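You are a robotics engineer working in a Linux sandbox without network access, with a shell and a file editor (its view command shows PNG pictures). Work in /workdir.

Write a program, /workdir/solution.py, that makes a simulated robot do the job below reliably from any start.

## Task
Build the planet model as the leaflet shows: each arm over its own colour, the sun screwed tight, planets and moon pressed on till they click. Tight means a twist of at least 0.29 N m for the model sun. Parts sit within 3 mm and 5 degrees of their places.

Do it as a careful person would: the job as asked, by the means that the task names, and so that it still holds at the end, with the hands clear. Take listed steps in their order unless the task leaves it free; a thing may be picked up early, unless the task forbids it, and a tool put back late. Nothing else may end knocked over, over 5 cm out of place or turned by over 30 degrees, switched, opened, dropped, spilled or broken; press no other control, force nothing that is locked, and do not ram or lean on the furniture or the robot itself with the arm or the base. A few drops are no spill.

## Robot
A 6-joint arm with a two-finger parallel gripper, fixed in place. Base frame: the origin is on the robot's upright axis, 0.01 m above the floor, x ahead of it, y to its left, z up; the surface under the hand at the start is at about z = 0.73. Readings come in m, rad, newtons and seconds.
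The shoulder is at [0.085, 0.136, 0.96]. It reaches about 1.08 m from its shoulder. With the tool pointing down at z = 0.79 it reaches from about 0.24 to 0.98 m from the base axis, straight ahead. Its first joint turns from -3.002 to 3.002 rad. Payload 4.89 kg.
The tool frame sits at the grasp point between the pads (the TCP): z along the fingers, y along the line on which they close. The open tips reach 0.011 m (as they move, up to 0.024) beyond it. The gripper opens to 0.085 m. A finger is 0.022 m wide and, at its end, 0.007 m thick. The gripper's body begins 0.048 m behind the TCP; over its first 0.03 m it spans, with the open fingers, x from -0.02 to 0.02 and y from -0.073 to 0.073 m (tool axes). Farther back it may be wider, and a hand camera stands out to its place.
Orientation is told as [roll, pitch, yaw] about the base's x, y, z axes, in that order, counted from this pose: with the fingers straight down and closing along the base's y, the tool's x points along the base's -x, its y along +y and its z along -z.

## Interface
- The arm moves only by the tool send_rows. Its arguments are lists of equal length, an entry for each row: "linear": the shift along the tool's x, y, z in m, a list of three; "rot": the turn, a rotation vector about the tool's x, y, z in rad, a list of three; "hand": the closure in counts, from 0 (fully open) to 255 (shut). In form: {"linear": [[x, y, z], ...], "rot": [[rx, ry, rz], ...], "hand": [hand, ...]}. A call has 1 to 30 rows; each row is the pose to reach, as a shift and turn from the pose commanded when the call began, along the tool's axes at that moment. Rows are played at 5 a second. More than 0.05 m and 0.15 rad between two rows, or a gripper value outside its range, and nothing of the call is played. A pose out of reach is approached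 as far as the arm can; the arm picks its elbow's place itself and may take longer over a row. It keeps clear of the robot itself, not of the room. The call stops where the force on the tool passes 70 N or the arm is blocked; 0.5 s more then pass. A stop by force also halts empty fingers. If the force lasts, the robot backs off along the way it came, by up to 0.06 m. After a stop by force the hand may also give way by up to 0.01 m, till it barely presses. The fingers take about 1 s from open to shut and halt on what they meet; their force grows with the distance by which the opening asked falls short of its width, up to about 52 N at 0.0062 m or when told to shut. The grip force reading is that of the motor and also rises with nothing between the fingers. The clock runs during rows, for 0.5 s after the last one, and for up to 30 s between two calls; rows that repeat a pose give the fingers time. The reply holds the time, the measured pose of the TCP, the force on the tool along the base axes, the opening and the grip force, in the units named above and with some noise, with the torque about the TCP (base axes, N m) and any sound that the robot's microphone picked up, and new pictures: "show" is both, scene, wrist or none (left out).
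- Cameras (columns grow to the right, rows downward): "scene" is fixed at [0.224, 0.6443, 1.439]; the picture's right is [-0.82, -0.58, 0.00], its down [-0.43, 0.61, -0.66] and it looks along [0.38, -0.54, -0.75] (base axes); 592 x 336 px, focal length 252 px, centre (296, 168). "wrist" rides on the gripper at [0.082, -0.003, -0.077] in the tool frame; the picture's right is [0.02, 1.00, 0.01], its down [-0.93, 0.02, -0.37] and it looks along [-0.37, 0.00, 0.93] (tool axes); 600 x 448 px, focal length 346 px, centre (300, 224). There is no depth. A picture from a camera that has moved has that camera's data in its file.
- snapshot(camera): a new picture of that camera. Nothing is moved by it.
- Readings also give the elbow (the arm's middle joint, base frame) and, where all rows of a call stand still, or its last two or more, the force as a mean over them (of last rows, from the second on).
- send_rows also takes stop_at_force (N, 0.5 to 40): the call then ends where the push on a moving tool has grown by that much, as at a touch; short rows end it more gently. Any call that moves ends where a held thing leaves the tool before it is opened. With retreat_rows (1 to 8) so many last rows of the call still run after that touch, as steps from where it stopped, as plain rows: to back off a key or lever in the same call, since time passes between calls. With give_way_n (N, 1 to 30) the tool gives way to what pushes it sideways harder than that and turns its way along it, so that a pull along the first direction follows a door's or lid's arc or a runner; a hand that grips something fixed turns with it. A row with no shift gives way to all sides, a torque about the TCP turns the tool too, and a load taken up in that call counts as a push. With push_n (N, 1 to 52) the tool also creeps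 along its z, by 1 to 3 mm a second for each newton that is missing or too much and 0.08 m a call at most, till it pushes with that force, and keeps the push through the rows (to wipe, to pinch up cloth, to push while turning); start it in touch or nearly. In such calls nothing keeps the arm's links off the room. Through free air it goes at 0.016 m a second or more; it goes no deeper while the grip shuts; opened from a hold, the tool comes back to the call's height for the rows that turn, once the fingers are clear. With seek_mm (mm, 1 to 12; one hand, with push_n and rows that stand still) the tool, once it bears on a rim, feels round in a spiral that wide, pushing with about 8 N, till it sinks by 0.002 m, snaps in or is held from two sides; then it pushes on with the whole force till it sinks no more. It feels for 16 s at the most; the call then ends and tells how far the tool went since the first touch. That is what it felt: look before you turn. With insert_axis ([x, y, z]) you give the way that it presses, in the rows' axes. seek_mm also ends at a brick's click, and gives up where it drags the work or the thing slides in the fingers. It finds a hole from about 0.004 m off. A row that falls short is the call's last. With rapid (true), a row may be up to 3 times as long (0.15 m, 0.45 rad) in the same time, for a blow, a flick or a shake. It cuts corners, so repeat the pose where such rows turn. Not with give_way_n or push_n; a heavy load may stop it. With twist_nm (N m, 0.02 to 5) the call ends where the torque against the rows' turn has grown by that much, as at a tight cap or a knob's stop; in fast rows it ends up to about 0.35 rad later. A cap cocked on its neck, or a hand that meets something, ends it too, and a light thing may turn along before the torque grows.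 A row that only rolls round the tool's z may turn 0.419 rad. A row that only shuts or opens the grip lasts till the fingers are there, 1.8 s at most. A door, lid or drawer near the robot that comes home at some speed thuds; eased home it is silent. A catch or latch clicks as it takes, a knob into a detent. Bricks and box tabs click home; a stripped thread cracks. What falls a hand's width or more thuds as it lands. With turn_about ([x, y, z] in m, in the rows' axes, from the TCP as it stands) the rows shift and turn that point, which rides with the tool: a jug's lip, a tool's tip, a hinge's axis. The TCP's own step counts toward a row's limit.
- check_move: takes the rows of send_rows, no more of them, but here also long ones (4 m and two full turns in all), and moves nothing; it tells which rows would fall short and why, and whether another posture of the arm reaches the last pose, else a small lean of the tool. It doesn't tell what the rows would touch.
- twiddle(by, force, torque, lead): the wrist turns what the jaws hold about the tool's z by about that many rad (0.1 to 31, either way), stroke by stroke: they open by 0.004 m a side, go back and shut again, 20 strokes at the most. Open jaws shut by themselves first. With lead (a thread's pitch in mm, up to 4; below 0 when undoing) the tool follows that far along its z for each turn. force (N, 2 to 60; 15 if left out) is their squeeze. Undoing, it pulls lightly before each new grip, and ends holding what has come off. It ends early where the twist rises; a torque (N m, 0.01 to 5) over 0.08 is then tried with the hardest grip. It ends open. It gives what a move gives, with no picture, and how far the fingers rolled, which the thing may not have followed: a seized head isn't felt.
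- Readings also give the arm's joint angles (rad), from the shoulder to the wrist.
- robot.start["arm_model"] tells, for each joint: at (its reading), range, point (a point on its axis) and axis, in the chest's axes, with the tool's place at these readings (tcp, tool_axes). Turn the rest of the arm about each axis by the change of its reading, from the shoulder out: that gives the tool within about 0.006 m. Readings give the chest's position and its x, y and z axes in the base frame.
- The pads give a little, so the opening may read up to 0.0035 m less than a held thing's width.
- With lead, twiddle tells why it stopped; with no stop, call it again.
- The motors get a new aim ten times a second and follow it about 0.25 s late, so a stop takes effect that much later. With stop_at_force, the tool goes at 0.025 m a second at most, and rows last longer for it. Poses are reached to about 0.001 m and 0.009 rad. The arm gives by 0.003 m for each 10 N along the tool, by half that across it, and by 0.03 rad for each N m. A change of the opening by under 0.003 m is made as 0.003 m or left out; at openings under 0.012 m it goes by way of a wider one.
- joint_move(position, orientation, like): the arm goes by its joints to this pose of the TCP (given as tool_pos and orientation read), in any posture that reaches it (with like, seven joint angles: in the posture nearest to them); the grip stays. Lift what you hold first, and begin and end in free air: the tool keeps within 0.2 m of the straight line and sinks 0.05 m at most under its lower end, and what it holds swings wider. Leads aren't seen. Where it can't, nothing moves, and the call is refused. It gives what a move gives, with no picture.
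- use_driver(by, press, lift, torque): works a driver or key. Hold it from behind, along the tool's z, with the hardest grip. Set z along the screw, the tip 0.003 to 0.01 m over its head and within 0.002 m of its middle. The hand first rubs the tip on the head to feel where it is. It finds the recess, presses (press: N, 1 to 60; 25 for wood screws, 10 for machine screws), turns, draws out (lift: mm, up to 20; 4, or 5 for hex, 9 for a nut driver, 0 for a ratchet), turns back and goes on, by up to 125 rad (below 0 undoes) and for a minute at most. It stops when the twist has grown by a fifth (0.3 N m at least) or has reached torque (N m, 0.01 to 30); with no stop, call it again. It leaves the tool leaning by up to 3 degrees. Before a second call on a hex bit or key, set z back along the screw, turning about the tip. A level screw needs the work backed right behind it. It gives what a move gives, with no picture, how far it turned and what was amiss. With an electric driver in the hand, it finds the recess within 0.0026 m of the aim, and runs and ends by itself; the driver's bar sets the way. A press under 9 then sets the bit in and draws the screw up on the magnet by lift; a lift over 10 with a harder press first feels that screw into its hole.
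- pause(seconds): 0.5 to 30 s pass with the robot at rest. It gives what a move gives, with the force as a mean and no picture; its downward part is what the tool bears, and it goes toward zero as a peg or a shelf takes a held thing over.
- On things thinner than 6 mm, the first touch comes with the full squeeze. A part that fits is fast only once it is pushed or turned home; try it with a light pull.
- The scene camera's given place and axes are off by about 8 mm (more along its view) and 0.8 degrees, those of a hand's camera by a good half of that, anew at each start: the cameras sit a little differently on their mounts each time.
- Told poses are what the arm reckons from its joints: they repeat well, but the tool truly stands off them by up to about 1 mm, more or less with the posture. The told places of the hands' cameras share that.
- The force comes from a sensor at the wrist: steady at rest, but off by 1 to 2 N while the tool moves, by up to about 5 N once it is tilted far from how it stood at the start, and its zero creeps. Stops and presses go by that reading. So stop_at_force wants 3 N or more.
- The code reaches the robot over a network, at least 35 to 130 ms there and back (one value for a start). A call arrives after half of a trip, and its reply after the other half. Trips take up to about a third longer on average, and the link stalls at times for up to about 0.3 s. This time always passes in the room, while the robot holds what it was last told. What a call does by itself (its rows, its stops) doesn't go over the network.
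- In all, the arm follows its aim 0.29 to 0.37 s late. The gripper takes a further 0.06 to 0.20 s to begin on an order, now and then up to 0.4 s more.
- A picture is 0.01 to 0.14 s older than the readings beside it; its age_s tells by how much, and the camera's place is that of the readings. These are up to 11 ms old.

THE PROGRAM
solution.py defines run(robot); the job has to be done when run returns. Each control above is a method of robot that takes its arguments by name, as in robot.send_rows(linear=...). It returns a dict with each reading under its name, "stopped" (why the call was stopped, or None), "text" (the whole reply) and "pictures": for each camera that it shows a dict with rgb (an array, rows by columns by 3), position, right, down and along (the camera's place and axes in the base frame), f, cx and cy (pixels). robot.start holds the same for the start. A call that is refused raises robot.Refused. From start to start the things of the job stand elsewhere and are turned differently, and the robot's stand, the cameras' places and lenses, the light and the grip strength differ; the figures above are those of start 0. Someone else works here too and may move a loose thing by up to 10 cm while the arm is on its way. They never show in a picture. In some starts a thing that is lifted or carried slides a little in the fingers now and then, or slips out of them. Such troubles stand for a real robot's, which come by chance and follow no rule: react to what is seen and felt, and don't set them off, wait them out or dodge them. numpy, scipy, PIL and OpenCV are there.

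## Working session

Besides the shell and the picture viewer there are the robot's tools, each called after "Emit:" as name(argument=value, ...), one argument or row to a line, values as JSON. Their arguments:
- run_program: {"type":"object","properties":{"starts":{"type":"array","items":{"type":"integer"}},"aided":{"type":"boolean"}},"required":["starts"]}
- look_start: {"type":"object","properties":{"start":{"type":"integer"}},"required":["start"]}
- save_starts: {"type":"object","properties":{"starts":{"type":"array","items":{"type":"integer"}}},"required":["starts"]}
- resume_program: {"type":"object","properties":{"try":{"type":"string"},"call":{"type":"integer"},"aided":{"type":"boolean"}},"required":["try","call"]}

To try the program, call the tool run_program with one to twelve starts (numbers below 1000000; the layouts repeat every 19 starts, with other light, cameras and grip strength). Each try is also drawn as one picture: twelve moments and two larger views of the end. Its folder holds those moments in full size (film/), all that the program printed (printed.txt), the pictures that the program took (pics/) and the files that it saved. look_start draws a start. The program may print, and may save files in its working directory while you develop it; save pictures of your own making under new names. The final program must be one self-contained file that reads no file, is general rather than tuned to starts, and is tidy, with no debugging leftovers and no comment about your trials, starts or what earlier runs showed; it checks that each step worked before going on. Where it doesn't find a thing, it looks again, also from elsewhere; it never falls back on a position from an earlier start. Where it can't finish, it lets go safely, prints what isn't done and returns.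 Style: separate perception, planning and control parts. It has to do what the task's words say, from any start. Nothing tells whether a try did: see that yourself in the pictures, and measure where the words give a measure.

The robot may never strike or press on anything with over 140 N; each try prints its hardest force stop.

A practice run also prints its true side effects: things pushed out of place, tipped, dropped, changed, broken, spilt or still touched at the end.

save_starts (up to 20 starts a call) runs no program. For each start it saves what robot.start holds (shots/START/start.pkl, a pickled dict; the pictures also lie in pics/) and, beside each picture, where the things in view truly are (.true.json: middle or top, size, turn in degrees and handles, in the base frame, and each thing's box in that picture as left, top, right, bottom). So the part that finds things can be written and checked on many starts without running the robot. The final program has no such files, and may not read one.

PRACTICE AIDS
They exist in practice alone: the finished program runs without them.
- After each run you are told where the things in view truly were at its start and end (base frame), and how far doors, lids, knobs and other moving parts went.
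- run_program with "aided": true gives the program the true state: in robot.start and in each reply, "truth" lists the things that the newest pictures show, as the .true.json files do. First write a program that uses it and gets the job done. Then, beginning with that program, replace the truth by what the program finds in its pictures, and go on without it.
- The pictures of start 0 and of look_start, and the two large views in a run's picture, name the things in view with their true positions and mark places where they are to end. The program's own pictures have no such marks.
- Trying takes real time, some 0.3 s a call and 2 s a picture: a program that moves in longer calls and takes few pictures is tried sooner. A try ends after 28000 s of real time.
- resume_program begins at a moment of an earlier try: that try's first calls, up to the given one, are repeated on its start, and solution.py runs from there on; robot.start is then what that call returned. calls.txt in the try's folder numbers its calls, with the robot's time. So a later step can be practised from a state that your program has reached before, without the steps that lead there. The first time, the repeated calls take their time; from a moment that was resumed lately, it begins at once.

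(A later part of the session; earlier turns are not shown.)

```bash
cd /workdir && cat src/p4*.py
```

```text
def least_score(part):
    """The score from which a part counts as seen; pale ones stand out less from the board."""
    return 0.19 if norm(part.colour - 1) < 0.3 else 0.25


def board_white(view, board):
    """The colour of the lit board in this view, or None if too little of it shows."""
    colours = view.colours(board(level_grid(np.zeros(3), BOARD_HALF - 0.01, 0.01))).reshape(-1, 3)
    colours = colours[np.isfinite(colours[:, 0])]
    if len(colours) < 40:
        return None
    return np.median(colours[colours.min(1) >= np.percentile(colours.min(1), 60)], 0)


def mean_colour(colours):
    return np.nansum(colours, 0) / max(np.isfinite(colours[:, 0]).sum(), 1)


def colour_misfit(colours, expected):
    """How unlike the expected colour these white-balanced colours are; 1 is an ordinary deviation."""
    def parts(c):
        total = c.sum(-1) + 0.1
        return (c @ np.array([[1, 0.5], [-1, 0.5], [0, -1]])) / total[..., None], np.log(total)

    (tint, light), (own_tint, own_light) = parts(colours), parts(expected)
    return np.hypot(norm(tint - own_tint) / (0.03 + 0.2 * norm(own_tint)),
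                    (light - own_light) / (0.3 + norm(own_tint)))


def colour_match(colours, expected):
    return np.nan_to_num(1 / (1 + (colour_misfit(colours, expected) / 2) ** 2))


def roundness(image, radius):
    """For each pixel, how well the edges round it form a circle of this radius."""
    offsets = level_grid(np.zeros(3), radius + 2, 1)
    ring = np.exp(-(norm(offsets) - radius) ** 2)
    kernels = heading(2 * bearing(offsets)) * (ring / ring.sum())[..., None]
    field = edge_field(image)
    return sum(cv2.filter2D(field[..., k], -1, kernels[..., k]) for k in range(2))


def likely_spots(part, view, board, centre, reach):
    """The places within reach of the centre where this view shows something of the part's size and colour."""
    middle = np.array([*centre[:2], board.p[2] + (part.foot + part.face) * board.scale])
    grid = level_grid(middle, reach, part.radius * board.scale / 6)
    if type(part) is Ball:  # seen at a slant, a ball covers a longer patch of the grid
        ray = unit(middle - view.camera.p)
        away = heading(bearing(ray))
        grid += ((grid - middle) @ away)[..., None] * away * (1 / abs(ray[2]) - 1)
    image = view.colours(grid) / view.white
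    distance = norm(level_grid(np.zeros(3), 6, 1))
    patch = (distance < 4.5) if type(part) is Ball else (distance > 3.7) & (distance < 5.5)
    colours = cv2.filter2D(np.nan_to_num(image), -1, patch / patch.sum()).clip(0)
    score = (roundness(image, 6) * colour_match(colours, part.colour)).astype("f4")
    nearby = (abs(board.local(grid)[..., :2]) < BOARD_HALF + 0.2).all(-1)
    rows, columns = np.nonzero((score == cv2.dilate(score, np.ones((9, 9)))) & (score > 0.15) & nearby)
    return [(score[r, c], grid[r, c], view) for r, c in zip(rows, columns)]


def ground(board, points, margin=0.0):
    """The height of the board, widened by the margin, or of the table under these points."""
    beside = (abs(board.local(points)[..., :2]) > BOARD_HALF + margin).any(-1)
    return board.p[2] - beside * BOARD_THICKNESS * board.scale


def first_poses(part, spot, view, board):
    """The ways in which the part could lie if the view shows it at this spot."""
    ray = (spot - view.camera.p) / (spot - view.camera.p)[2]
    for lift in (0, -BOARD_THICKNESS, BOARD_THICKNESS):
        pose = Pose(spot + ray * lift - UP * part.face * board.scale, scale=board.scale)
        if not isinstance(part, Sleeve):
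            yield pose
        elif lift <= 0:
            yield pose.turned(UP * best_turn(part, pose, view))
    for height, tilt in RING_RESTS if isinstance(part, RingedBall) else []:
        middle = spot + ray * (ground(board, spot) + height - spot[2])
        for sector in SECTORS:
            guess = Pose(middle, turn(tilt * sector[0]), board.scale)
            yield fit(part.outline, guess, [view], slack(0.01, 0, 0.02, 0.02), (12, 8, 5))[0]


def colour_blobs(part, views, board, taken, centre, reach):
    """The points in space, outside the spheres taken, at which the views agree best on a lump of the part's colour."""
    cell = part.radius / 2.5
    area = (board.p, BOARD_HALF + 0.16) if centre is None else (np.append(centre[:2], board.p[2]), reach)
    grid = level_grid(*area, cell, board.yaw)
    heights = np.arange(-0.004, 0.09, 1.5 * cell)
    votes, voters = np.zeros((2, len(heights), *grid.shape[:2]))
    for view in views:
        match = colour_match(view.image / view.white, part.colour).astype("f4")
        size = view.f * part.radius * view.camera.R[2, 2] / (board.p[2] - view.camera.p[2])
        lumps = cv2.GaussianBlur(match, (0, 0), 0.55 * size) - cv2.GaussianBlur(match, (0, 0), 1.3 * size)
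        lumps[np.isnan(view.image[..., 0])] = np.nan
        near = norm(grid[..., :2] - view.camera.p[:2]) < 0.35
        for k, height in enumerate(heights):
            vote = sample(lumps, view.project(grid + UP * height))
            votes[k] += np.nan_to_num(vote) * near
            voters[k] += np.isfinite(vote) * near
    votes /= voters + 1
    peaks = np.argwhere((votes == maximum_filter(votes, 7)) & (votes > 0.03))
    points = (grid[row, column] + UP * heights[k] for k, row, column in sorted(peaks, key=lambda i: -votes[tuple(i)]))
    return islice((point for point in points if gap_between(beads(point, 0), taken) > MM), 6)


def tumbled_poses(part, middle, views, scale):
    """Poses near this point, in any attitude, in which the part's body covers its colour in all the views."""
    def cover(places, axes, blur):
        points = places[:, None] + np.swapaxes(axes @ body.T, 1, 2)
        seen = np.array([sample(cv2.GaussianBlur(match, (0, 0), blur * view.f / norm(view.camera.p - middle))
                                + 0 * view.image[..., 0], view.project(points)) for view, match in zip(views, matches)])
        agreed = np.exp((np.nansum(np.log(seen + 0.02), 0) - 1) / (np.isfinite(seen).sum(0) + 0.3))
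        return agreed @ part.body[:, 3] * (abs(axes[:, 2, 0]) < 0.7)

    matches = [(colour_match(view.image / view.white, part.colour) ** 2).astype("f4") for view in views]
    body = scale * (part.body[:, :3] - UP * part.face / 2)
    levers = np.sqrt((norm(body)[:, None] ** 2 - body ** 2).mean(0))
    random = np.random.default_rng(0)
    places, axes = np.tile(middle, (6000, 1)), Rotation.from_quat(random.normal(size=(6000, 4))).as_matrix()
    kept = np.argsort(-cover(places, axes, 0.006))[:60]
    for blur in np.geomspace(0.005, 0.001, 14):
        steps = random.normal(size=(len(kept), 40, 6)) * np.linspace(0, 0.6 * blur, 40)[:, None]
        turns = Rotation.from_rotvec(steps[..., 3:].reshape(-1, 3) / levers).as_matrix()
        places, axes = (places[kept, None] + steps[..., :3]).reshape(-1, 3), axes[kept].repeat(40, 0) @ turns
        scores = cover(places, axes, blur).reshape(-1, 40)
        kept = (40 * np.arange(len(scores)) + scores.argmax(1))[np.argsort(-scores.max(1))[:int(0.86 * len(scores))]]
    poses = [Pose(places[k], axes[k] @ turn([flip, 0, 0]), scale) @ Pose(-UP * part.face / 2)
             for k in kept for flip in (0, np.pi)]
    return [pose for pose in poses if part is not SLEEVE or pose.tilt <= np.pi / 2]


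def poses_at_blob(part, middle, views, scale):
    """The ways in which a part that has fallen could lie with its hub or ball about at this point."""
    views = sorted((view for view in views if np.isfinite(view.colours(middle[None])).all()),
                   key=lambda view: norm(view.camera.p - middle))[:5]
    if not views:
        return []
    if type(part) is Ball:
        return [fit(part.outline, Pose(middle, scale=scale), views, slack(0.004, 0.005), (9, 6))[0]]
    poses = tumbled_poses(part, middle, views, scale)
    turns = np.radians([0, 22, 45, 67] if part is SLEEVE else [0])
    return [pose.turned(angle * pose.R[:, 2]) for pose in poses for angle in turns]


def limb_support(arm, pose, view):
    return view.support(arm.limb_outline(pose.local(view.camera.p)), pose).sum()


def bar_contrast(arm, hub, view):
    """For each degree round the hub at this point, how plainly a bar of the hub's colour runs that way."""
    ways = circle(np.zeros(3), 1, 360)[:, None, None, :3]
    across = np.array([[-1.8], [-0.4], [0.4], [1.8]]) * BAR_HALF * unit(np.cross(ways, view.camera.p - hub))
    own = mean_colour(view.colours(circle(hub + UP * 4 * MM, 0.75 * arm.radius, 20)[:, :3]))
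    colours = view.colours(hub + arm.spine[1::2, :1, None] * ways + across)
    return colour_match(colours / view.white, own / view.white).mean(1) @ [-1, 1, 1, -1]


def best_turn(part, pose, view):
    """The heading in which the view shows an arm's bar, or the sides of the sleeve's hole."""
    if isinstance(part, Arm):
        rough = np.radians(bar_contrast(part, pose(UP * 0.8 * BAR_HEIGHT), view).argmax())
        return max(rough + np.linspace(-0.012, 0.012, 13) / part.pins[0, 0],
                   key=lambda angle: limb_support(part, pose.turned(UP * angle), view))
    angles = np.radians(np.arange(0, 90, 3))
    corners = heading(angles[:, None] + np.pi / 4 * np.arange(1, 8, 2)) * 1.15 * HOLE_HALF + UP * part.height
    return angles[np.argmin(np.nansum(view.colours(pose(corners)), (1, 2)))]


def views_of(part, pose, views, most=4):
    """The nearest views that show most of the part or, of an arm, its hub and some of its bar."""
    def shown(view):
        features = part.features(pose.local(view.camera.p))
        return all(view.shows(outline, pose).mean() > share for (outline, _), share in zip(features, (0.75, 0.1)))

    return list(islice(filter(shown, sorted(views, key=lambda view: norm(view.camera.p - pose.p))), most))


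def likeness(part, pose, views, features=None):
    """How well the views' edges and colours agree with all features of the part at this pose, from 0 to 1."""
    def score(view, outline, patch):
        shown = view.shows(outline, pose)
        edges = view.support(outline, pose).sum() / max(shown.sum(), 5)
        colour = colour_match(mean_colour(view.colours(pose(patch))) / view.white, part.colour)
        return max(edges, 0) * colour * shown.mean(), shown.mean()

    pose = Pose(pose.p, scale=pose.scale) if type(part) is Ball else pose
    scores, weights = np.sum([[score(view, *feature) for feature in (features or part.features)(pose.local(view.camera.p))]
                              for view in views], 0).T
    return np.prod((scores + 0.01) / (weights + 0.05)) ** (1 / len(scores))


def measure(part, pose, views):
    """Refines the pose of a part that lies about. Returns it with a score from 0 to 1."""
    views = views_of(part, pose, views)
    if not views:
        return pose, 0.0
    if type(part) is Ball:
        widest = max(0.3 * part.radius * views[0].f / norm(views[0].camera.p - pose.p), 4)
        pose, agreement = fit(part.outline, pose, views, slack(0.004, 0.003), np.geomspace(widest, 1.5, 5))
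    else:
        for _ in range(2):
            pose, agreement = fit(part.outline, pose, views, slack(0.004, 0.003, 0.1, 0.1))
    return pose, np.sqrt(agreement) * likeness(part, pose, views) * (0.8 if len(views) == 1 else 1)


def measure_resting(part, pose, views, board, taken):
    """Like measure, with a lower score for a pose that rests neither on the ground nor on the spheres taken."""
    pose, score = measure(part, pose, views)
    body = placed(part.body, pose)
    hover = np.min(body[:, 2] - body[:, 3] - ground(board, body[:, :3]) + 0.04 * norm(part.body[:, :2]))
    gap = gap_between(body, taken)
    afloat = max(-0.002 - hover, 0) if hover < 0.012 else min(hover - 0.012, max(gap - 0.008, 0.001))
    return pose, score / (1 + (afloat / 0.004) ** 2)


def candidates(part, views, board, taken, centre, reach):
    """Scored poses for the part, from around the centre or else from below each view."""
    def scored(poses):
        return [measure_resting(part, pose, views, board, taken) for pose in poses]

    def best():
        return max([score for _, score in found], default=0)

    spots = [spot for view in views for shape in ([part, part.globe] if isinstance(part, RingedBall) else [part])
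             for spot in likely_spots(shape, view, board, view.camera.p if centre is None else centre, reach)]
    tried, found = [], []
    for strength, spot, view in sorted(spots, key=lambda s: -s[0]):
        if len(tried) == 10 or strength < 0.6 * best():
            break
        if sum(norm(spot - other) < part.radius for other in tried) < 3 and gap_between(beads(spot, 0), taken) > 0:
            tried.append(spot)
            found += scored(first_poses(part, spot, view, board))
    if views and best() < 2 * least_score(part):
        for middle in colour_blobs(part, views, board, taken, centre, reach):
            found += scored(poses_at_blob(part, middle, views, board.scale)) if best() < 2 * least_score(part) else []
    return found


def locate(parts, views, board, taken, centre=None, reach=0.3, guesses=(), skipped=()):
    """Finds the parts, each in a place of its own, outside the spheres that are taken and not at the points skipped."""
    scored = [(part, *measure_resting(part, pose, views, board, taken)) for part, pose in guesses]
    plain = [part for part, _, score in scored if score > 2 * least_score(part)]
    scored += [(part, *result) for part in parts if part not in plain
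               for result in candidates(part, views, board, taken, centre, reach)]
    found = {}
    for part, pose, score in sorted(scored, key=lambda s: -s[2]):
        body = placed(part.body, pose)
        if (score > least_score(part) and part not in found and gap_between(body, taken) > -0.005
                and all(norm((pose(UP * part.face) - point)[:2]) > 0.005 for point in skipped)):
            found[part] = pose
            taken = np.vstack([taken, body])
    return found


def best_match(parts, pose, views):
    """Which of these parts close views show at this pose, by looks and by size; the first if it is a near thing."""
    def score(part):
        sized, _ = fit(part.outline, pose, views, slack(0.003, 0.003, size=0.1))
        return measure(part, pose, views)[1] / (1 + ((sized.scale / pose.scale - 1) / 0.06) ** 2)

    return max(parts, key=lambda part: score(part) * (1.15 if part is parts[0] else 1))


def neck_ways(ball):
    """The directions in which a resting ball's neck can point; the first is straight down."""
    step = min(0.087, MM / ball.foot)
    return np.vstack([-UP] + [circle(-UP * np.cos(tilt), np.sin(tilt), int(2 * np.pi * np.sin(tilt) / step) + 1)[:, :3]
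                              for tilt in np.arange(ball.fallen_tilt, 3.1, step)])


def band_evidence(ball, pose, view, ways):
    """Log odds for each way the neck could point, from how well a banded planet's stripes run round it."""
    disc = level_grid(UP, 1.2, 0.1).reshape(-1, 3)
    points = ball.radius * unit(disc) @ turn(swing(UP, unit(view.camera.p - pose.p))).T
    pixels = view.project(pose.p + points)
    slopes = np.stack([view.project(pose.p + points + np.cross(1e-3 * e, points)) - pixels for e in np.eye(3)], 1)
    along = heading(2 * bearing(ways @ slopes))[..., :2]
    return -25 * (np.nan_to_num(sample(view.field, pixels))[:, None] * along).sum(-1).mean(0)


def neck_evidence(ball, pose, view, ways):
    """Log odds for each way the neck could point: its rim shows, its hole is dark, it breaks the ball's outline."""
    def seen(points):
        return np.log(view.colours(pose(points)) + 0.03)

    def edge(points, tangents):
        return view.support(np.concatenate([points, tangents], -1), pose)

    pose, _ = fit(ball.outline, Pose(pose.p, scale=pose.scale), [view], slack(MM, MM), (2, 1.5))
    eye = pose.local(view.camera.p)
    towards, horizon = unit(eye), norm(ball.outline(eye)[0, :3])
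    end, side = ball.foot * ways[:, None], unit(np.cross(ways, towards) + 1e-9)
    facing = (ways * unit(eye - ball.foot * ways)).sum(1)
    count = 16 * round(ball.neck_radius / (5 * MM))
    spokes = circle(np.zeros(3), 1, 2 * count)[1::2, :2] @ np.stack([side, np.cross(ways, side)], 1)
    rim, along = end + ball.neck_radius * spokes, np.cross(ways[:, None], spokes)
    flat = eye + (rim - eye) / (1 - rim @ eye / (eye @ eye))[..., None]
    across, outward, beyond = np.cross(along, towards), unit(flat), (norm(flat) - horizon) / MM
    shown = (((facing[:, None] > 0) | (spokes @ towards > 0)) & ((beyond > 0) | (rim @ eye > ball.radius ** 2))
             ) * np.clip(abs(beyond) - 0.4, 0, 1) * norm(across)
    contrast = norm(seen(rim + 0.5 * MM * unit(across)) - seen(rim - 0.5 * MM * unit(across)))
    unbroken = (beyond > 0) * edge(horizon * outward, np.cross(towards, outward))
    hole, lip = (seen(end + share * ball.hole_radius * spokes).mean(-1) for share in (0.52, 1.7))
    darkness = np.nan_to_num(np.sort(lip, 1)[:, :count * 5 // 8].mean(1) - hole.mean(1), nan=0.15).clip(0)
    return ((shown * (1.25 * np.tanh(np.nan_to_num(contrast) / 0.3) * edge(rim, along) - 0.55 * unbroken - 0.4)).sum(1)
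            + np.clip((facing - 0.1) / 0.4, 0, 1) * (4.3 * np.tanh(darkness / 0.5) - 2.2))


def orient_ball(ball, pose, views, board, likely_upright):
    """Turns a ball's pose to the way its neck points. In doubt, also returns the side from which to look again."""
    ways = neck_ways(ball)
    scores = sum(neck_evidence(ball, pose, view, ways) for view in views) + 2.2 * (ways[:, 2] == ways[1, 2])
    scores += sum(band_evidence(ball, pose, view, ways) for view in views if ball.banded)
    higher = ((pose.p[2] - ground(board, pose.p)) / pose.scale - (ball.foot + ball.radius) / 2) / MM + 0.5
    scores[0] += 7 * np.clip(higher * max(ball.foot - ball.radius, 0) / MM, -1, 1) * (abs(higher) < 3)
    scores[0] += 0.5 * ball.neck_radius / MM + (3.5 if likely_upright else -1)
    best = scores.argmax()
    nearby = ways @ ways[best] > 0.92
    rival = np.where(nearby, -np.inf, scores).argmax()
    way = unit(np.exp(scores - scores[best])[nearby] @ ways[nearby]) if best else -UP
    return Pose(pose.p, turn(swing(-UP, way)), pose.scale), ways[best or rival] if scores[best] < scores[rival] + 5 else None


def orient_ring(planet, pose, views):
    """Turns a ringed planet's pose over if its neck shows above the ring."""
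    upright, inverted = sorted((pose, pose.turned(np.pi * pose.R[:, 0])), key=lambda other: other.tilt)
    globe = inverted @ Pose(planet.body[0, :3])
    odds = sum(neck_evidence(planet.globe, globe, view, -inverted.R.T[2:]) for view in views)
    return inverted if odds[0] > -2 * len(views) else upright


def paper(view, points):
    """1 where the view shows something white or grey at these points, -1 where it shows something else."""
    ratio = np.log((view.colours(points) + 0.01) / (view.white + 0.01))
    tint = norm(ratio - ratio.mean(-1, keepdims=True))
    return np.clip(np.minimum((0.11 - tint) / 0.05, (ratio.mean(-1) + 0.9) / 0.3), -1, 1)


def find_leaflet(views, board):
    """The pose of the leaflet that leans beyond the board, or None."""
    edge = polygon(LEAFLET_CORNERS, 9)
    edge = edge[edge[:, 2] < 0.2]
    inward = 0.008 * np.cross(unit(np.cross([1, 0, 0], LEAFLET_CORNERS[2] - LEAFLET_CORNERS[1])), edge[:, 3:])
    feet = board(level_grid(np.array([0, BOARD_HALF[1] + 0.1, -BOARD_THICKNESS]), (0.3, 0.11), 0.008)).reshape(-1, 1, 3)
    best = 0.25 * len(edge), None
    for yaw in np.radians(np.arange(-20, 21, 2.5)):
        axes = board.R @ turn(UP * yaw)
        steps = np.array([paper(view, feet + (edge[:, :3] + inward) @ axes.T)
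                          - paper(view, feet + (edge[:, :3] - inward) @ axes.T) for view in views])
        scores = (np.nansum(steps, 0) / (np.isfinite(steps).sum(0) + 1)).sum(-1)
        if scores.max() > best[0]:
            best = scores.max(), Pose(feet[scores.argmax(), 0], axes, board.scale)
    return best[1]


def refine_board(board, views):
    """Fits the board to its edges, slid and turned so that its ends and its pegs lie where they are seen."""
    def fitted(pose):
        return fit(lambda eye: edges, pose, views, slack(0.02, 0, 0, 0.03), (16, 12, 8, 4, 2))[0]

    edges = polygon(BOARD_CORNERS, 40)
    marks = np.vstack([edges[edges[:, 3] == 0]] + [circle(peg, PEG_RADIUS, 12) for peg in PEGS])
    slides = np.outer(np.arange(-250, 251) * MM, np.eye(6)[0])
    board, best = fitted(board), (-np.inf, None)
    for pose in (board, board.turned(UP * np.pi)):
        scores = sum(view.support(marks + slides[:, None], pose).sum(1) for view in views)
        if scores.max() > best[0]:
            best = scores.max(), pose @ Pose(slides[scores.argmax(), :3])
    return fitted(best[1])


def field_votes(views, stand):
    """How well each of the stand's fields (columns) matches each arm's colour (rows)."""
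    patch = np.array([[32, 0], [50, 9], [50, -9], [65, 13], [65, -13]]) @ np.eye(2, 3) * MM + UP * STAND_TOP
    colours = np.array([view.colours(stand([patch @ sector.T for sector in SECTORS])) / view.white for view in views])
    return np.array([colour_match(colours, arm.colour).sum((0, 2)) for arm in ARMS])


def read_sectors(views, stand):
    """For each arm, the number of the stand's field that has its colour."""
    return dict(zip(ARMS, linear_sum_assignment(field_votes(views, stand), maximize=True)[1]))


def recover_stand(stand, sectors, view):
    """The pose of a stand that has been moved or turned; None if the view doesn't show it."""
    sighting = sight_stand(view, stand)
    if sighting is None:
        return None
    choices = [Pose(sighting.p, turn(UP * sighting.yaw) @ sector, stand.scale) for sector in SECTORS]
    order = [sectors[arm] for arm in ARMS]
    return track_stand(max(choices, key=lambda pose: np.trace(field_votes([view], pose)[:, order])), view)


def track_stand(stand, view):
    """The stand's pose, measured again from near where it was; None if it isn't there."""
    pose, agreement = fit(lambda eye: KITE_EDGES, stand, [view], slack(0.003, 0, 0, 0.03), (5, 3, 2, 1.5))
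    return pose if agreement > 0.45 else None


def confirm(part, pose, view):
    """A loose part's pose, corrected by this last view before the grip; None if it is no longer there."""
    found, _ = fit(part.outline, pose, [view], slack(MM, 0, 0, 0.01 * isinstance(part, Sleeve)))
    return found if likeness(part, found, [view]) > 0.7 * least_score(part) else None


def measure_held(part, pose, tool, view, carried):
    """The pose of the part between the fingers. If it was carried, it may have slid down the pads or swung."""
    across = tool.R[:, 1]
    ahead = unit(np.cross(across, UP))
    pads = Pose(pose.p, np.column_stack([ahead, across, np.cross(ahead, across)]))
    view = copy(view)
    view.camera = pads.inverse() @ view.camera
    shifts, turns = ([0.3, 0.3, 5], [0.005, 0.1, 0.05]) if carried else ([1.5, 1, 0], [0.02, 0.01, 0.03])
    spread = np.array([*np.multiply(shifts, MM), *np.multiply(turns, type(part) is not Ball), 0.03])
    best, least = fit(part.outline, pads.inverse() @ pose, [view], spread, (5, 3, 2, 1.5))
    least += 0.1
    for sunk, swung in product((0, 0.003, 0.006) * carried, (-spread[4], spread[4])):
        guess = (pads.inverse() @ pose).shifted(-UP * sunk).turned([0, swung, 0])
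        other, agreement = fit(part.outline, guess, [view], spread, (10, 7, 5, 3, 2, 1.5))
        if agreement > least:
            best, least = other, agreement
    return pads @ Pose(best.p, best.R, pose.scale)


def measure_limb(arm, seat, view, drop=0.0):
    """An arm's pose on the post, where it may hang askew up to drop above its seat."""
    tries = [seat @ Pose(UP * z, turn([0, sag, yaw])) for z in np.arange(0, drop + MM, 0.002)
             for yaw in (-0.025, 0, 0.025) for sag in ((0, 0.03, 0.06) if drop else [0])]
    pose = max(tries, key=lambda other: limb_support(arm, other, view))
    return fit(arm.limb_outline, pose, [view], slack(0.3 * MM, 0.1 * drop, 0.3 * drop, 0.03), (5, 3, 2, 1.5))[0]


def measure_pin(arm, pin, seat, view):
    """The top of the riser under one of an arm's pins; None if it doesn't show."""
    def outline(eye):
        return pin_outline(arm.pins[pin], eye)

    pose, agreement = fit(outline, measure_limb(arm, seat, view), [view], slack(0.7 * MM), (2.5, 1.5, 1.5))
    riser = np.split(arm.risers, len(arm.pins))[pin]
    score = agreement * likeness(arm, pose, [view], lambda eye: [(outline(eye), riser)])
    return pose(riser[-1]) if score > 0.08 else None


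def shows_mounted(part, seat, drop, view):
    """Whether the view shows the part at its seat or, for an arm, up to drop above it."""
    if isinstance(part, Arm):
        pose = measure_limb(part, seat, view, drop)
        shown = likeness(part, pose, [view], part.limb_features) > least_score(part)
        return shown and abs(wrap(pose.yaw - seat.yaw)) < 0.08
    pose, _ = fit(part.outline, seat, [view], slack(0.003), (10, 6, 3, 1.5))
    return likeness(part, pose, [view]) > 0.7 * least_score(part) and norm(pose.p - seat.p) < 0.008


def locate_on_peg(part, seat, peg, views):
    """The pose of a part that hangs on a peg of this length above its seat, or None."""
    guesses = [Pose(seat.p + UP * z, scale=seat.scale) for z in np.arange(0, peg, 0.004)]
    if isinstance(part, Sleeve):
        guesses = [pose.turned(UP * best_turn(part, pose, view)) for pose in guesses for view in views[:2]]
    pose, score = max((measure(part, pose, views) for pose in guesses), key=lambda found: found[1])
    return pose if score > 1.3 * least_score(part) and norm(pose.p[:2] - seat.p[:2]) < 0.006 else None
```

```bash
cd /workdir && cat src/p5*.py
```

```text
# ======================================================================================================================
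# Planning
# ======================================================================================================================

HOVER = 0.042
TRAVEL_ROOM = 0.015
TRAVEL_LEVELS = np.array([0, 0.09, 0.12, 0.16, 0.2, 0.24, 0.3, 0.38])
TOPPLED = 1.0
POST_BETWEEN_FINGERS = 0.064
BOX_MARGINS = np.array([0.6, 1, 3, 0.6, 1, 3, 4, 5, 5, 6, 6]) * MM

Posture = namedtuple("Posture", "spin spare body")
# The part's pose in the tool frame, the fingers' gap on it and before, and the side from which the hand comes.
Grasp = namedtuple("Grasp", "held width opening side")
# Poses at which a part may be let go, each with a cost; what stands round them; whether they are on the model.
Target = namedtuple("Target", "goals obstacles final", defaults=[False])


def lean(axes):
    """The angle between the fingers and straight down."""
    return np.arccos(np.clip(-axes[2, 2], -1, 1))


def tip_reach(opening):
    """How far the finger tips stand beyond the TCP."""
    return np.interp(opening / MM, [0, 18, 25, 35, 52, 68, 85], [23.2, 23.6, 23.3, 22.3, 19.7, 16.4, 10.2]) * MM


def hand_boxes(opening):
    """The hand as boxes (lowest and highest corner) in the tool frame; the first six are the fingers."""
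    w, t = opening / 2 / MM, tip_reach(opening) / MM
    finger = [[(-11, w, t - 18), (11, w + 8, t)], [(-14, w, t - 38), (14, w + 17, t - 18)],
              [(-20, w - 2, -78), (20, max(w + 31, 62), t - 38)]]
    mirrored = [[(a[0], -b[1], a[2]), (b[0], -a[1], b[2])] for a, b in finger]
    body = [[(-20, -40, -78), (20, 40, -48)], [(-45, -45, -240), (45, 45, -78)], [(-58, -17, -118), (-35, 17, -64)],
            [(62, -24, -110), (102, 24, -66)], [(35, -20, -130), (80, 20, -90)]]
    return np.array(finger + mirrored + body) * MM


def box_corners(boxes):
    return boxes[:, list(product((0, 1), repeat=3)), np.arange(3)]


def backed_off(tool, by, side=UP):
    """The tool drawn along its pads toward this side."""
    return tool.shifted(by * unit(side - tool.R[:, 1] * (tool.R[:, 1] @ side)))


def hides(obstacles, eye, point, radius):
    """Whether something stands between the eye and a thing of this radius."""
    sight = np.linspace(point + unit(eye - point) * (radius + 0.012), eye, 25)
    return gap_between(beads(sight, 0.6 * radius), obstacles) < 0


def ranked(options, penalty):
    """Yields (cost, option) pairs by cost plus penalty(option), working out only the penalties that matter."""
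    heap = [(cost, k, False, option) for k, (cost, option) in enumerate(options)]
    heapify(heap)
    while heap and heap[0][0] < np.inf:
        cost, k, complete, option = heappop(heap)
        if complete:
            yield cost, option
        else:
            heappush(heap, (cost + penalty(option), k, True, option))


def tightness(room, wanted):
    """A cost that grows as the room falls short of what is wanted."""
    return np.inf if room < 0 else max(1 - room / wanted, 0)


def rest_attitudes(part, pose):
    """The attitudes in which one move can leave a loose part, the best first. Hubs fall upright from a slant."""
    back, tilts, slants = swing(pose.R[:, 2], UP), [0.0], []
    if isinstance(part, Ball) and pose.tilt > 0.2:
        tilts += [0.15, *np.arange(part.fallen_tilt, pose.tilt - 0.3, 0.25), pose.tilt]
    elif isinstance(part, Arm) and pose.tilt > TOPPLED:
        slants = [turn([roll, 0, 0]) for roll in (-0.9, 0.9)] + [turn([0, -rise, 0]) for rise in (0.7, 0.85, 0.99)]
        tilts = [pose.tilt]
    elif pose.tilt > TOPPLED:
        tilts = [0.3, 0.55, pose.tilt]
    most = 1.4 if type(part) is Ball else 2 * MAX_LEAN
    return slants + [turn(back - unit(back) * tilt) @ pose.R for tilt in tilts if pose.tilt - tilt < most]


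def sameness(a, b):
    """A cost for leaving a part at the same tilt and in much the same place or heading as before."""
    return (abs(a.tilt - b.tilt) < 0.2) * (0.2 * (norm(a.p - b.p) < 0.05) + 0.8 * max(a.R[:, 0] @ b.R[:, 0], 0))


def settled(part, pose, board):
    """About where a part comes to rest that is let go on the board in this pose."""
    if isinstance(part, Ball) or pose.tilt > TOPPLED:
        return pose
    return Pose([*pose.p[:2], board.p[2]], turn(UP * pose.yaw), pose.scale)


class Kinematics:
    """The arm's geometry, read from the robot's own model."""

    def __init__(self, start):
        model = start["arm_model"]
        points, across, last = np.array(model["point"]), np.array(model["axis"][1]), np.array(model["axis"][6])
        wrist = points[6] + last * ((points[5] - points[6]) @ last)
        self.base = start["chest position"] + points[0]
        self.side, self.hand = (wrist - points[0]) @ across, norm(model["tcp"] - wrist)
        self.upper, self.fore, self.link = norm(np.cross(np.diff([*points[[1, 3, 4]], wrist], axis=0), across))

    def posture(self, tool):
        """The wrist's unwrapped yaw, the angle left to the nearest joint limit and the lower arm as spheres."""
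        x, _, z = tool.R.T
        wrist = tool.p - self.hand * z - self.base
        distance = max(norm(wrist[:2]), self.side)
        pan = bearing(wrist) - np.arcsin(self.side / distance)
        ahead, across, _ = turn(UP * pan).T
        slope = np.arctan2(z @ ahead, z[2]) - np.pi / 2
        link = ahead * np.sin(slope) + UP * np.cos(slope)
        end = wrist - self.link * link - self.side * across
        bend = np.arccos(np.clip((end @ end - self.upper ** 2 - self.fore ** 2) / (2 * self.upper * self.fore), -1, 1))
        roll = np.arctan2(-x @ np.cross(z, link), -x @ link)
        rise = np.arctan2(end[2], end @ ahead) - np.arctan2(np.sin(bend), self.fore / self.upper + np.cos(bend))
        forearm = end - np.outer([0, 0.08, 0.16], ahead * np.cos(rise) + UP * np.sin(rise))
        spare = min(3.0 - abs(roll), bend - 0.15, 2.65 - bend, (distance - self.side - 0.1) / self.side,
                    2 * np.arccos(abs(z @ across)) - 0.8)
        return Posture(pan - roll, spare, beads(self.base + [wrist, wrist - self.link * link, *forearm], 0.06))

    def within_reach(self, tool):
        """The pose, drawn toward the robot if it is too far away."""
        choices = [tool.shifted(-heading(bearing(tool.p)) * inward) for inward in np.arange(0, 0.2, 0.02)]
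        return next((choice for choice in choices if self.posture(choice).spare > 0), tool)

    def glide(self, a, b, step=0.045, angle=0.14):
        """Poses along the straight line from a to b, turning the way that the wrist has room for."""
        ends = []
        for tool in (a, b):
            tilt, spin = swing(-UP, tool.R[:, 2]), self.posture(tool).spin
            ends.append([*tool.p, *tilt, spin + wrap(bearing(-turn(-tilt) @ tool.R[:, 0]) - spin)])
        change = np.subtract(*ends)
        count = int(max(norm(change[:3]) / step, (norm(change[3:6]) + abs(change[6])) / angle)) + 1
        return [Pose(x[:3], turn(x[3:6]) @ tool_axes(x[6])) for x in np.linspace(*ends, count + 1)[1:]]


class Scene:
    """What is known about the work: where the fixtures are, which parts lie loose and which are built in."""

    def __init__(self):
        self.stand = self.board = self.leaflet = None
        self.sectors, self.loose, self.built = {}, {}, []

    def expect_stand(self, stand):
        """Until the board is seen, takes it to lie under the stand, facing the robot."""
        self.stand, self.board = stand, Pose(stand.p, turn(UP * (bearing(stand.p) - np.pi / 2)))

    def seat(self, part):
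        """The part's pose in the finished model."""
        if part in PLANETS:
            arm, pin = PLANETS[part]
            return self.seat(ARMS[arm]) @ Pose(ARMS[arm].pins[pin] + UP * (RISER_TOP + part.foot))
        below = sum(other.height for other in PARTS[:PARTS.index(part)])
        sector = self.sectors.get(part, self.sectors[SQUARE_ARM])
        return self.stand @ Pose(UP * (COLLAR_TOP + below + part.foot), SECTORS[sector])

    def peg(self, part):
        """How far the post or pin reaches above the underside of the seated part."""
        if part in PLANETS:
            return PIN_TOP - RISER_TOP
        return self.stand(UP * (POST_TOP + part.foot))[2] - self.seat(part).p[2]

    def drop(self, part):
        """How far above its seat a part has to be let go, because the post would meet the palm."""
        return max(self.peg(part) - POST_BETWEEN_FINGERS, 0)

    def model(self, parts, drop=None):
        """These parts on the stand, as spheres, over the heights at which they may hang."""
        if drop is None:
            drop = min(map(self.drop, parts), default=0)
        return np.vstack([beads([], 0)] + [placed(part.body, self.seat(part).shifted(UP * z)) for part in parts
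                                           for z in np.linspace(0, drop, int(np.ceil(drop / 0.03)) + 1)])

    def fixtures(self):
        """The stand, pegs and leaflet as spheres; a leaflet that wasn't seen counts as a wall behind the board."""
        leaflets = [self.leaflet] if self.leaflet else [self.board @ Pose([u, 0.2, 0]) for u in (-0.21, 0.21)]
        a, b, c, _ = LEAFLET_CORNERS
        sheet = np.linspace(a, b, 19)[:, None] + np.linspace(0, c - b, 14)
        return np.vstack([placed(STAND_BODY, self.stand), beads(self.board(PEGS - UP * 2 * MM), PEG_RADIUS)]
                         + [beads(leaflet(sheet), 0.018) for leaflet in leaflets])

    def taken(self, *but):
        """The loose parts, as spheres."""
        return np.vstack([beads([], 0)] + [placed(part.body, pose) for part, pose in self.loose.items() if part not in but])

    def obstacles(self, but=None, drop=None):
        return np.vstack([self.fixtures(), self.taken(but), self.model(self.built, drop)])


class Planner:
    """Chooses routes, viewpoints, grasps and places that the arm reaches without touching anything."""

    def __init__(self, scene, kinematics):
        self.scene, self.kinematics = scene, kinematics
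        self.camera = HERE  # the wrist camera's pose in the tool frame
        self.vacated = {part: [] for part in PARTS}  # the poses from which each part had to be moved

    def room(self, tool, opening, obstacles, floor=0.0):
        """How far the robot stays from the obstacles; negative where it would touch, be too low or not reach."""
        posture, boxes, board = self.kinematics.posture(tool), hand_boxes(opening), self.scene.board
        if posture.spare < 0 or posture.body[:, 2].min() < board.p[2] + floor + 0.08:
            return -1.0
        corners = tool(box_corners(boxes))
        if ((corners[..., 2] - ground(board, corners, 2.5 * MM)).min(1) < floor + BOX_MARGINS).any():
            return -1.0
        near = obstacles[(norm(obstacles[:, :3] - tool(-0.1 * UP)) < 0.19)
                         & (obstacles[:, 2] + obstacles[:, 3] > corners[..., 2].min() - 0.03)]
        points = tool.local(near[:, None, :3])
        gaps = norm(np.maximum(boxes[:, 0] - points, points - boxes[:, 1]).clip(0)) - near[:, 3:] - BOX_MARGINS
        tall = obstacles[obstacles[:, 2] > posture.body[:, 2].min() - 0.11]
        return min(gaps.min(initial=0.03), gap_between(posture.body, tall))

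    def access(self, tool, grasp, obstacles, side=UP):
        """The cost of bringing the open hand to this pose from this side and closing it on the part there."""
        if self.kinematics.posture(tool).spare < 0.08:
            return np.inf
        room = self.room(tool, grasp.width, obstacles)
        for distance in np.linspace(0, HOVER, 4 if side is UP else 8):
            if room >= 0:
                room = min(room, self.room(backed_off(tool, distance, side), grasp.opening, obstacles))
        return tightness(room, 5 * MM)

    def comes_free(self, part, tool, grasp, obstacles):
        """Whether the gripped part can be drawn out the way the hand came, and then lifted."""
        way = [backed_off(tool, distance, grasp.side) for distance in np.linspace(0, HOVER, 7)]
        way += [way[-1].shifted(UP * height) for height in np.arange(0.01, 0.1, 0.01)]
        gaps = [gap_between(placed(part.body, there @ grasp.held), obstacles) for there in way]
        return min(gaps) > min(gaps[0], 0) - 1.5 * MM

    def travel_room(self, tool, opening, load, obstacles):
        """The room round the hand and its load (spheres in the tool frame), up to as much as travel wants."""
        carried = placed(load, tool)
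        lowest = np.min(carried[:, 2] - carried[:, 3], initial=tool(box_corners(hand_boxes(opening)))[..., 2].min())
        tall = obstacles[obstacles[:, 2] + obstacles[:, 3] > lowest - TRAVEL_ROOM]
        height = lowest - self.scene.board.p[2]
        return min(self.room(tool, opening, tall), gap_between(carried, tall), height, TRAVEL_ROOM)

    def route(self, start, goal, opening, load=beads([], 0)):
        """The corners of a low, clear way for the hand and its load, or None."""
        obstacles, board = self.scene.obstacles(), self.scene.board

        def room(tool):
            return self.travel_room(tool, opening, load, obstacles)

        def clear(a, b, wanted):
            way = self.kinematics.glide(a, b, 0.018, 0.08)
            spins = [self.kinematics.posture(tool).spin for tool in way]
            return (abs(np.diff(spins)) < 1).all() and all(room(tool) >= wanted for tool in way)

        def raised(tool, level):
            return self.kinematics.within_reach(tool.shifted(UP * max(level - tool.p[2], 0)))

        if self.kinematics.posture(goal).spare < 0:
            return None
        for detour, level in product((False, True), board.p[2] + TRAVEL_LEVELS):
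            a, b = raised(start, level), raised(goal, level)
            way = self.kinematics.glide(a, b)
            corners = [a, Pose([*board.p[:2], level], way[len(way) // 2].R), b] if detour else [a, b]
            if (all(room(corner) >= TRAVEL_ROOM for corner in corners)
                    and all(clear(*leg, TRAVEL_ROOM) for leg in zip(corners, corners[1:]))
                    and all(clear(end, top, min(room(end) - MM, 3 * MM)) for end, top in ((start, a), (goal, b)))):
                return [c for c in corners if min(norm(c.p - start.p), norm(c.p - goal.p)) > MM] + [goal]
        return None

    def carrying_route(self, start, goal, opening, load):
        """Like route, but keeps the load near the table for as long as the way toward the goal is clear."""
        direct = self.route(start, goal, opening, load)
        if not direct or max(corner.p[2] for corner in direct) < start.p[2] + 0.04:
            return direct
        obstacles, stops = self.scene.obstacles(), []
        for level, axes in product(self.scene.board.p[2] + TRAVEL_LEVELS[:2], (goal.R, start.R)):
            low = start.shifted(UP * max(level - start.p[2], 0))
            way = self.kinematics.glide(low, Pose([*goal.p[:2], low.p[2]], axes), 0.018, 0.08)
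            free = list(takewhile(lambda tool: self.travel_room(tool, opening, load, obstacles) >= TRAVEL_ROOM, way))
            stops += free[:-4:-2]
        for stop in sorted(stops, key=lambda tool: norm(tool.p[:2] - goal.p[:2]) + tool.p[2]):
            legs = [self.route(a, b, opening, load) for a, b in ((start, stop), (stop, goal))]
            if all(legs):
                return legs[0] + legs[1]
        return direct

    def viewpoints(self, tool, opening, point, distance, slant, yaw=None, seen=(), radius=0.0, side=None):
        """Tool poses, the best first, that aim the camera at the point: from that side, or from others than those seen."""
        obstacles, spin, camera = self.scene.obstacles(), self.kinematics.posture(tool).spin, self.camera
        yaw = spin if yaw is None else yaw
        options = []
        for tilt, azimuth in [(0, 0), *product((0.25, 0.5, 0.8, 1.1), yaw + np.arange(12) * np.pi / 6)]:
            look = heading(azimuth) * np.sin(tilt) - UP * np.cos(tilt)
            apart = min([norm(look - unit(point - view.camera.p)) for view in seen], default=2)
            amiss = max(1.4 * np.sin(slant) + 0.1 - apart, 0) if side is None else norm(look + side) + (apart < 0.2)
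            options += [(abs(tilt - slant) + 3 * amiss + 2 * farther + 0.15 * abs(twist),
                         (look, distance * (1 + farther), yaw + twist))
                        for farther, twist in product((0, 0.15, 0.35, 0.6, 1), np.arange(-3, 5) * np.pi / 4)]

        def pose(look, away, facing):
            axes = turn(swing(tool_axes(facing) @ camera.R[:, 2], look)) @ tool_axes(facing)
            return Pose(point - look * away - axes @ camera.p, axes)

        def penalty(option):
            there = pose(*option)
            posture = self.kinematics.posture(there)
            if lean(there.R) > MAX_LEAN or posture.spare < 0.08 or self.room(there, opening, obstacles, 0.045) < 0.02:
                return np.inf
            return 0.1 * abs(posture.spin - spin) + 1.5 * (radius > 0 and hides(obstacles, there(camera.p), point, radius))

        return (pose(*option) for _, option in ranked(options, penalty))

    def mounting(self, part):
        """Where the part is let go on the model, with what stands round that place."""
        seat, drop = self.scene.seat(part), self.scene.drop(part)
        turns = 1 if isinstance(part, Arm) else 4 if part is SLEEVE else 24
        obstacles = self.scene.obstacles(part, drop)
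        return Target([(0.0, seat.shifted(UP * drop).turned(UP * 2 * np.pi * k / turns)) for k in range(turns)],
                      obstacles[norm(obstacles[:, :2] - seat.p[:2]) > part.radius], final=True)

    def parking(self, part, axes, near):
        """Free places on the board, clear of the finished model, for the part turned to these axes."""
        scene = self.scene
        obstacles = np.vstack([scene.obstacles(part), scene.model(PARTS)])
        spots = scene.board(level_grid(np.zeros(3), BOARD_HALF - 0.03, 0.012)).reshape(-1, 3)
        free = (norm(spots[:, None, :2] - obstacles[:, :2]) - obstacles[:, 3]).min(1) - part.radius
        inside = (BOARD_HALF - abs(scene.board.local(spots)[:, :2])).min(1)
        costs = (0.5 * norm(spots - near) + 30 * (0.03 - free).clip(0) + 4 * (0.07 - inside).clip(0)
                 + 5 * (abs(norm(spots[:, :2]) - 0.67) - 0.14).clip(0))
        height = max(np.max(part.body[:, 3] - part.body[:, :3] @ axes[2]), part.foot * axes[2, 2]) * scene.stand.scale
        goals, costs = [], costs - costs.min()
        for _ in range(5 + 3 * isinstance(part, Arm)):
            cost, spot = costs.min(), spots[costs.argmin()]
            costs[norm(spots - spot) < 0.06] = np.inf
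            for k in range(12):
                goal = Pose(spot + UP * height, turn(UP * k * np.pi / 6) @ axes, scene.stand.scale)
                body = np.vstack([placed(part.body, pose) for pose in (goal, settled(part, goal, scene.board))])
                if gap_between(body, obstacles) > 0.008 and (ground(scene.board, body[:, :3]) == spot[2]).all():
                    goals.append((cost + sum(sameness(goal, old) for old in self.vacated[part]), goal))
        return Target(goals, scene.obstacles(part))

    def placings(self, grasp, target, spin):
        """(cost, goal) for the goals at which the hand can let go of the part, the best first."""
        def penalty(goal):
            unseen = hides(target.obstacles, (goal @ hold)(self.camera.p) + UP * HOVER, goal.p - UP * 0.01, 0.012)
            return self.access(goal @ hold, grasp, target.obstacles) + 0.4 * unseen

        hold = grasp.held.inverse()
        postures = [self.kinematics.posture(goal @ hold) for _, goal in target.goals]
        return ranked([(cost + 0.03 * abs(posture.spin - spin) + 0.3 * tightness(posture.spare, 0.4), goal)
                       for (cost, goal), posture in zip(target.goals, postures)], penalty)

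    def holds(self, part, handle, goal, spin, straight):
        """(cost, tool pose) for the ways to hold a loose part by this handle that also suit the goal's tilt."""
        pose = self.scene.loose[part]
        anchor, reach = pose(handle.point), tip_reach(handle.width * pose.scale)
        grips = [(0.06 * k * (k + 1) + 40 * abs(offset), [offset, 0, reach - depth])
                 for k, depth in enumerate(handle.depths) for offset in ([0] if straight else [0, -5.5 * MM, 5.5 * MM])]
        for axes in handle.axes if type(part) is Ball else pose.R @ handle.axes:
            leans = np.array([lean(axes), lean(goal.R @ pose.R.T @ axes)])
            if leans.max() < handle.lean and not (straight and leans[0] > 0.01):
                posture = self.kinematics.posture(Pose(anchor - axes @ grips[0][1], axes))
                cost = (0.3 * leans.sum() + 0.5 * leans @ leans + 2 * abs(axes[:, 1] @ pose.R[:, 2]) * (part.face == 0)
                        + 0.03 * abs(posture.spin - spin) + 0.3 * tightness(posture.spare, 0.4))
                yield from ((cost + extra, Pose(anchor - axes @ point, axes)) for extra, point in grips)

    def grasp(self, part, target, spin, also=beads([], 0)):
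        """The best way to take the loose part so that it can be put at the target, or None."""
        pose = self.scene.loose[part]
        own, others = placed(part.body, pose), np.vstack([self.scene.obstacles(part), also])
        others = others[norm(others[:, :3] - pose.p) < 0.45]
        options = []
        for handle in part.handles[:1 if target.final else None]:
            width = handle.width * pose.scale
            for cost, tool in self.holds(part, handle, target.goals[0][1], spin, part is SUN and target.final):
                sides = [UP] + [-tool.R[:, 2] * [1, 1, steep] for steep in (1, 0.1) if tool.R[2, 2] > -0.9]
                options += [(cost + 0.2 * (spare < 0.01) + 0.6 * k, (tool, width, width + spare, side))
                            for spare in (0.012, 0.007) for k, side in enumerate(sides)]

        def penalty(option):
            tool, *rest = option
            grasp, (_, aside, ahead) = Grasp(tool.inverse() @ pose, *rest), tool.local(own[:, :3]).T
            pinched = (abs(aside) + own[:, 3] < 0.52 * grasp.width) & (ahead > -0.015)
            taking = self.access(tool, grasp, np.vstack([others, own[~pinched]]), grasp.side)
            if taking == np.inf or not self.comes_free(part, tool, grasp, others):
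                return np.inf
            return taking + next(self.placings(grasp, target, self.kinematics.posture(tool).spin), [np.inf])[0]

        return next((Grasp(tool.inverse() @ pose, *rest) for _, (tool, *rest) in ranked(options, penalty)), None)

    def rehousing(self, part, spin):
        """A grasp and a target that put the part in a free place, as nearly upright as the hand can turn it."""
        pose = self.scene.loose[part]
        self.vacated[part].append(pose)
        for axes in rest_attitudes(part, pose):
            target = self.parking(part, axes, pose.p)
            grasp = target.goals and self.grasp(part, target, spin)
            if grasp:
                return grasp, target
        return None

    def in_the_way(self, part):
        """Whether the growing model would hit or cover the loose part before its turn comes."""
        flat = [1, 1, 0, 1]
        coming = self.scene.model(PARTS[:PARTS.index(part)])
        gap = gap_between(placed(part.body, self.scene.loose[part]) * flat, coming * flat)
        return gap < 0.008 or (gap < 0.05 and not self.grasp(part, self.mounting(part), 0.0, coming))
```

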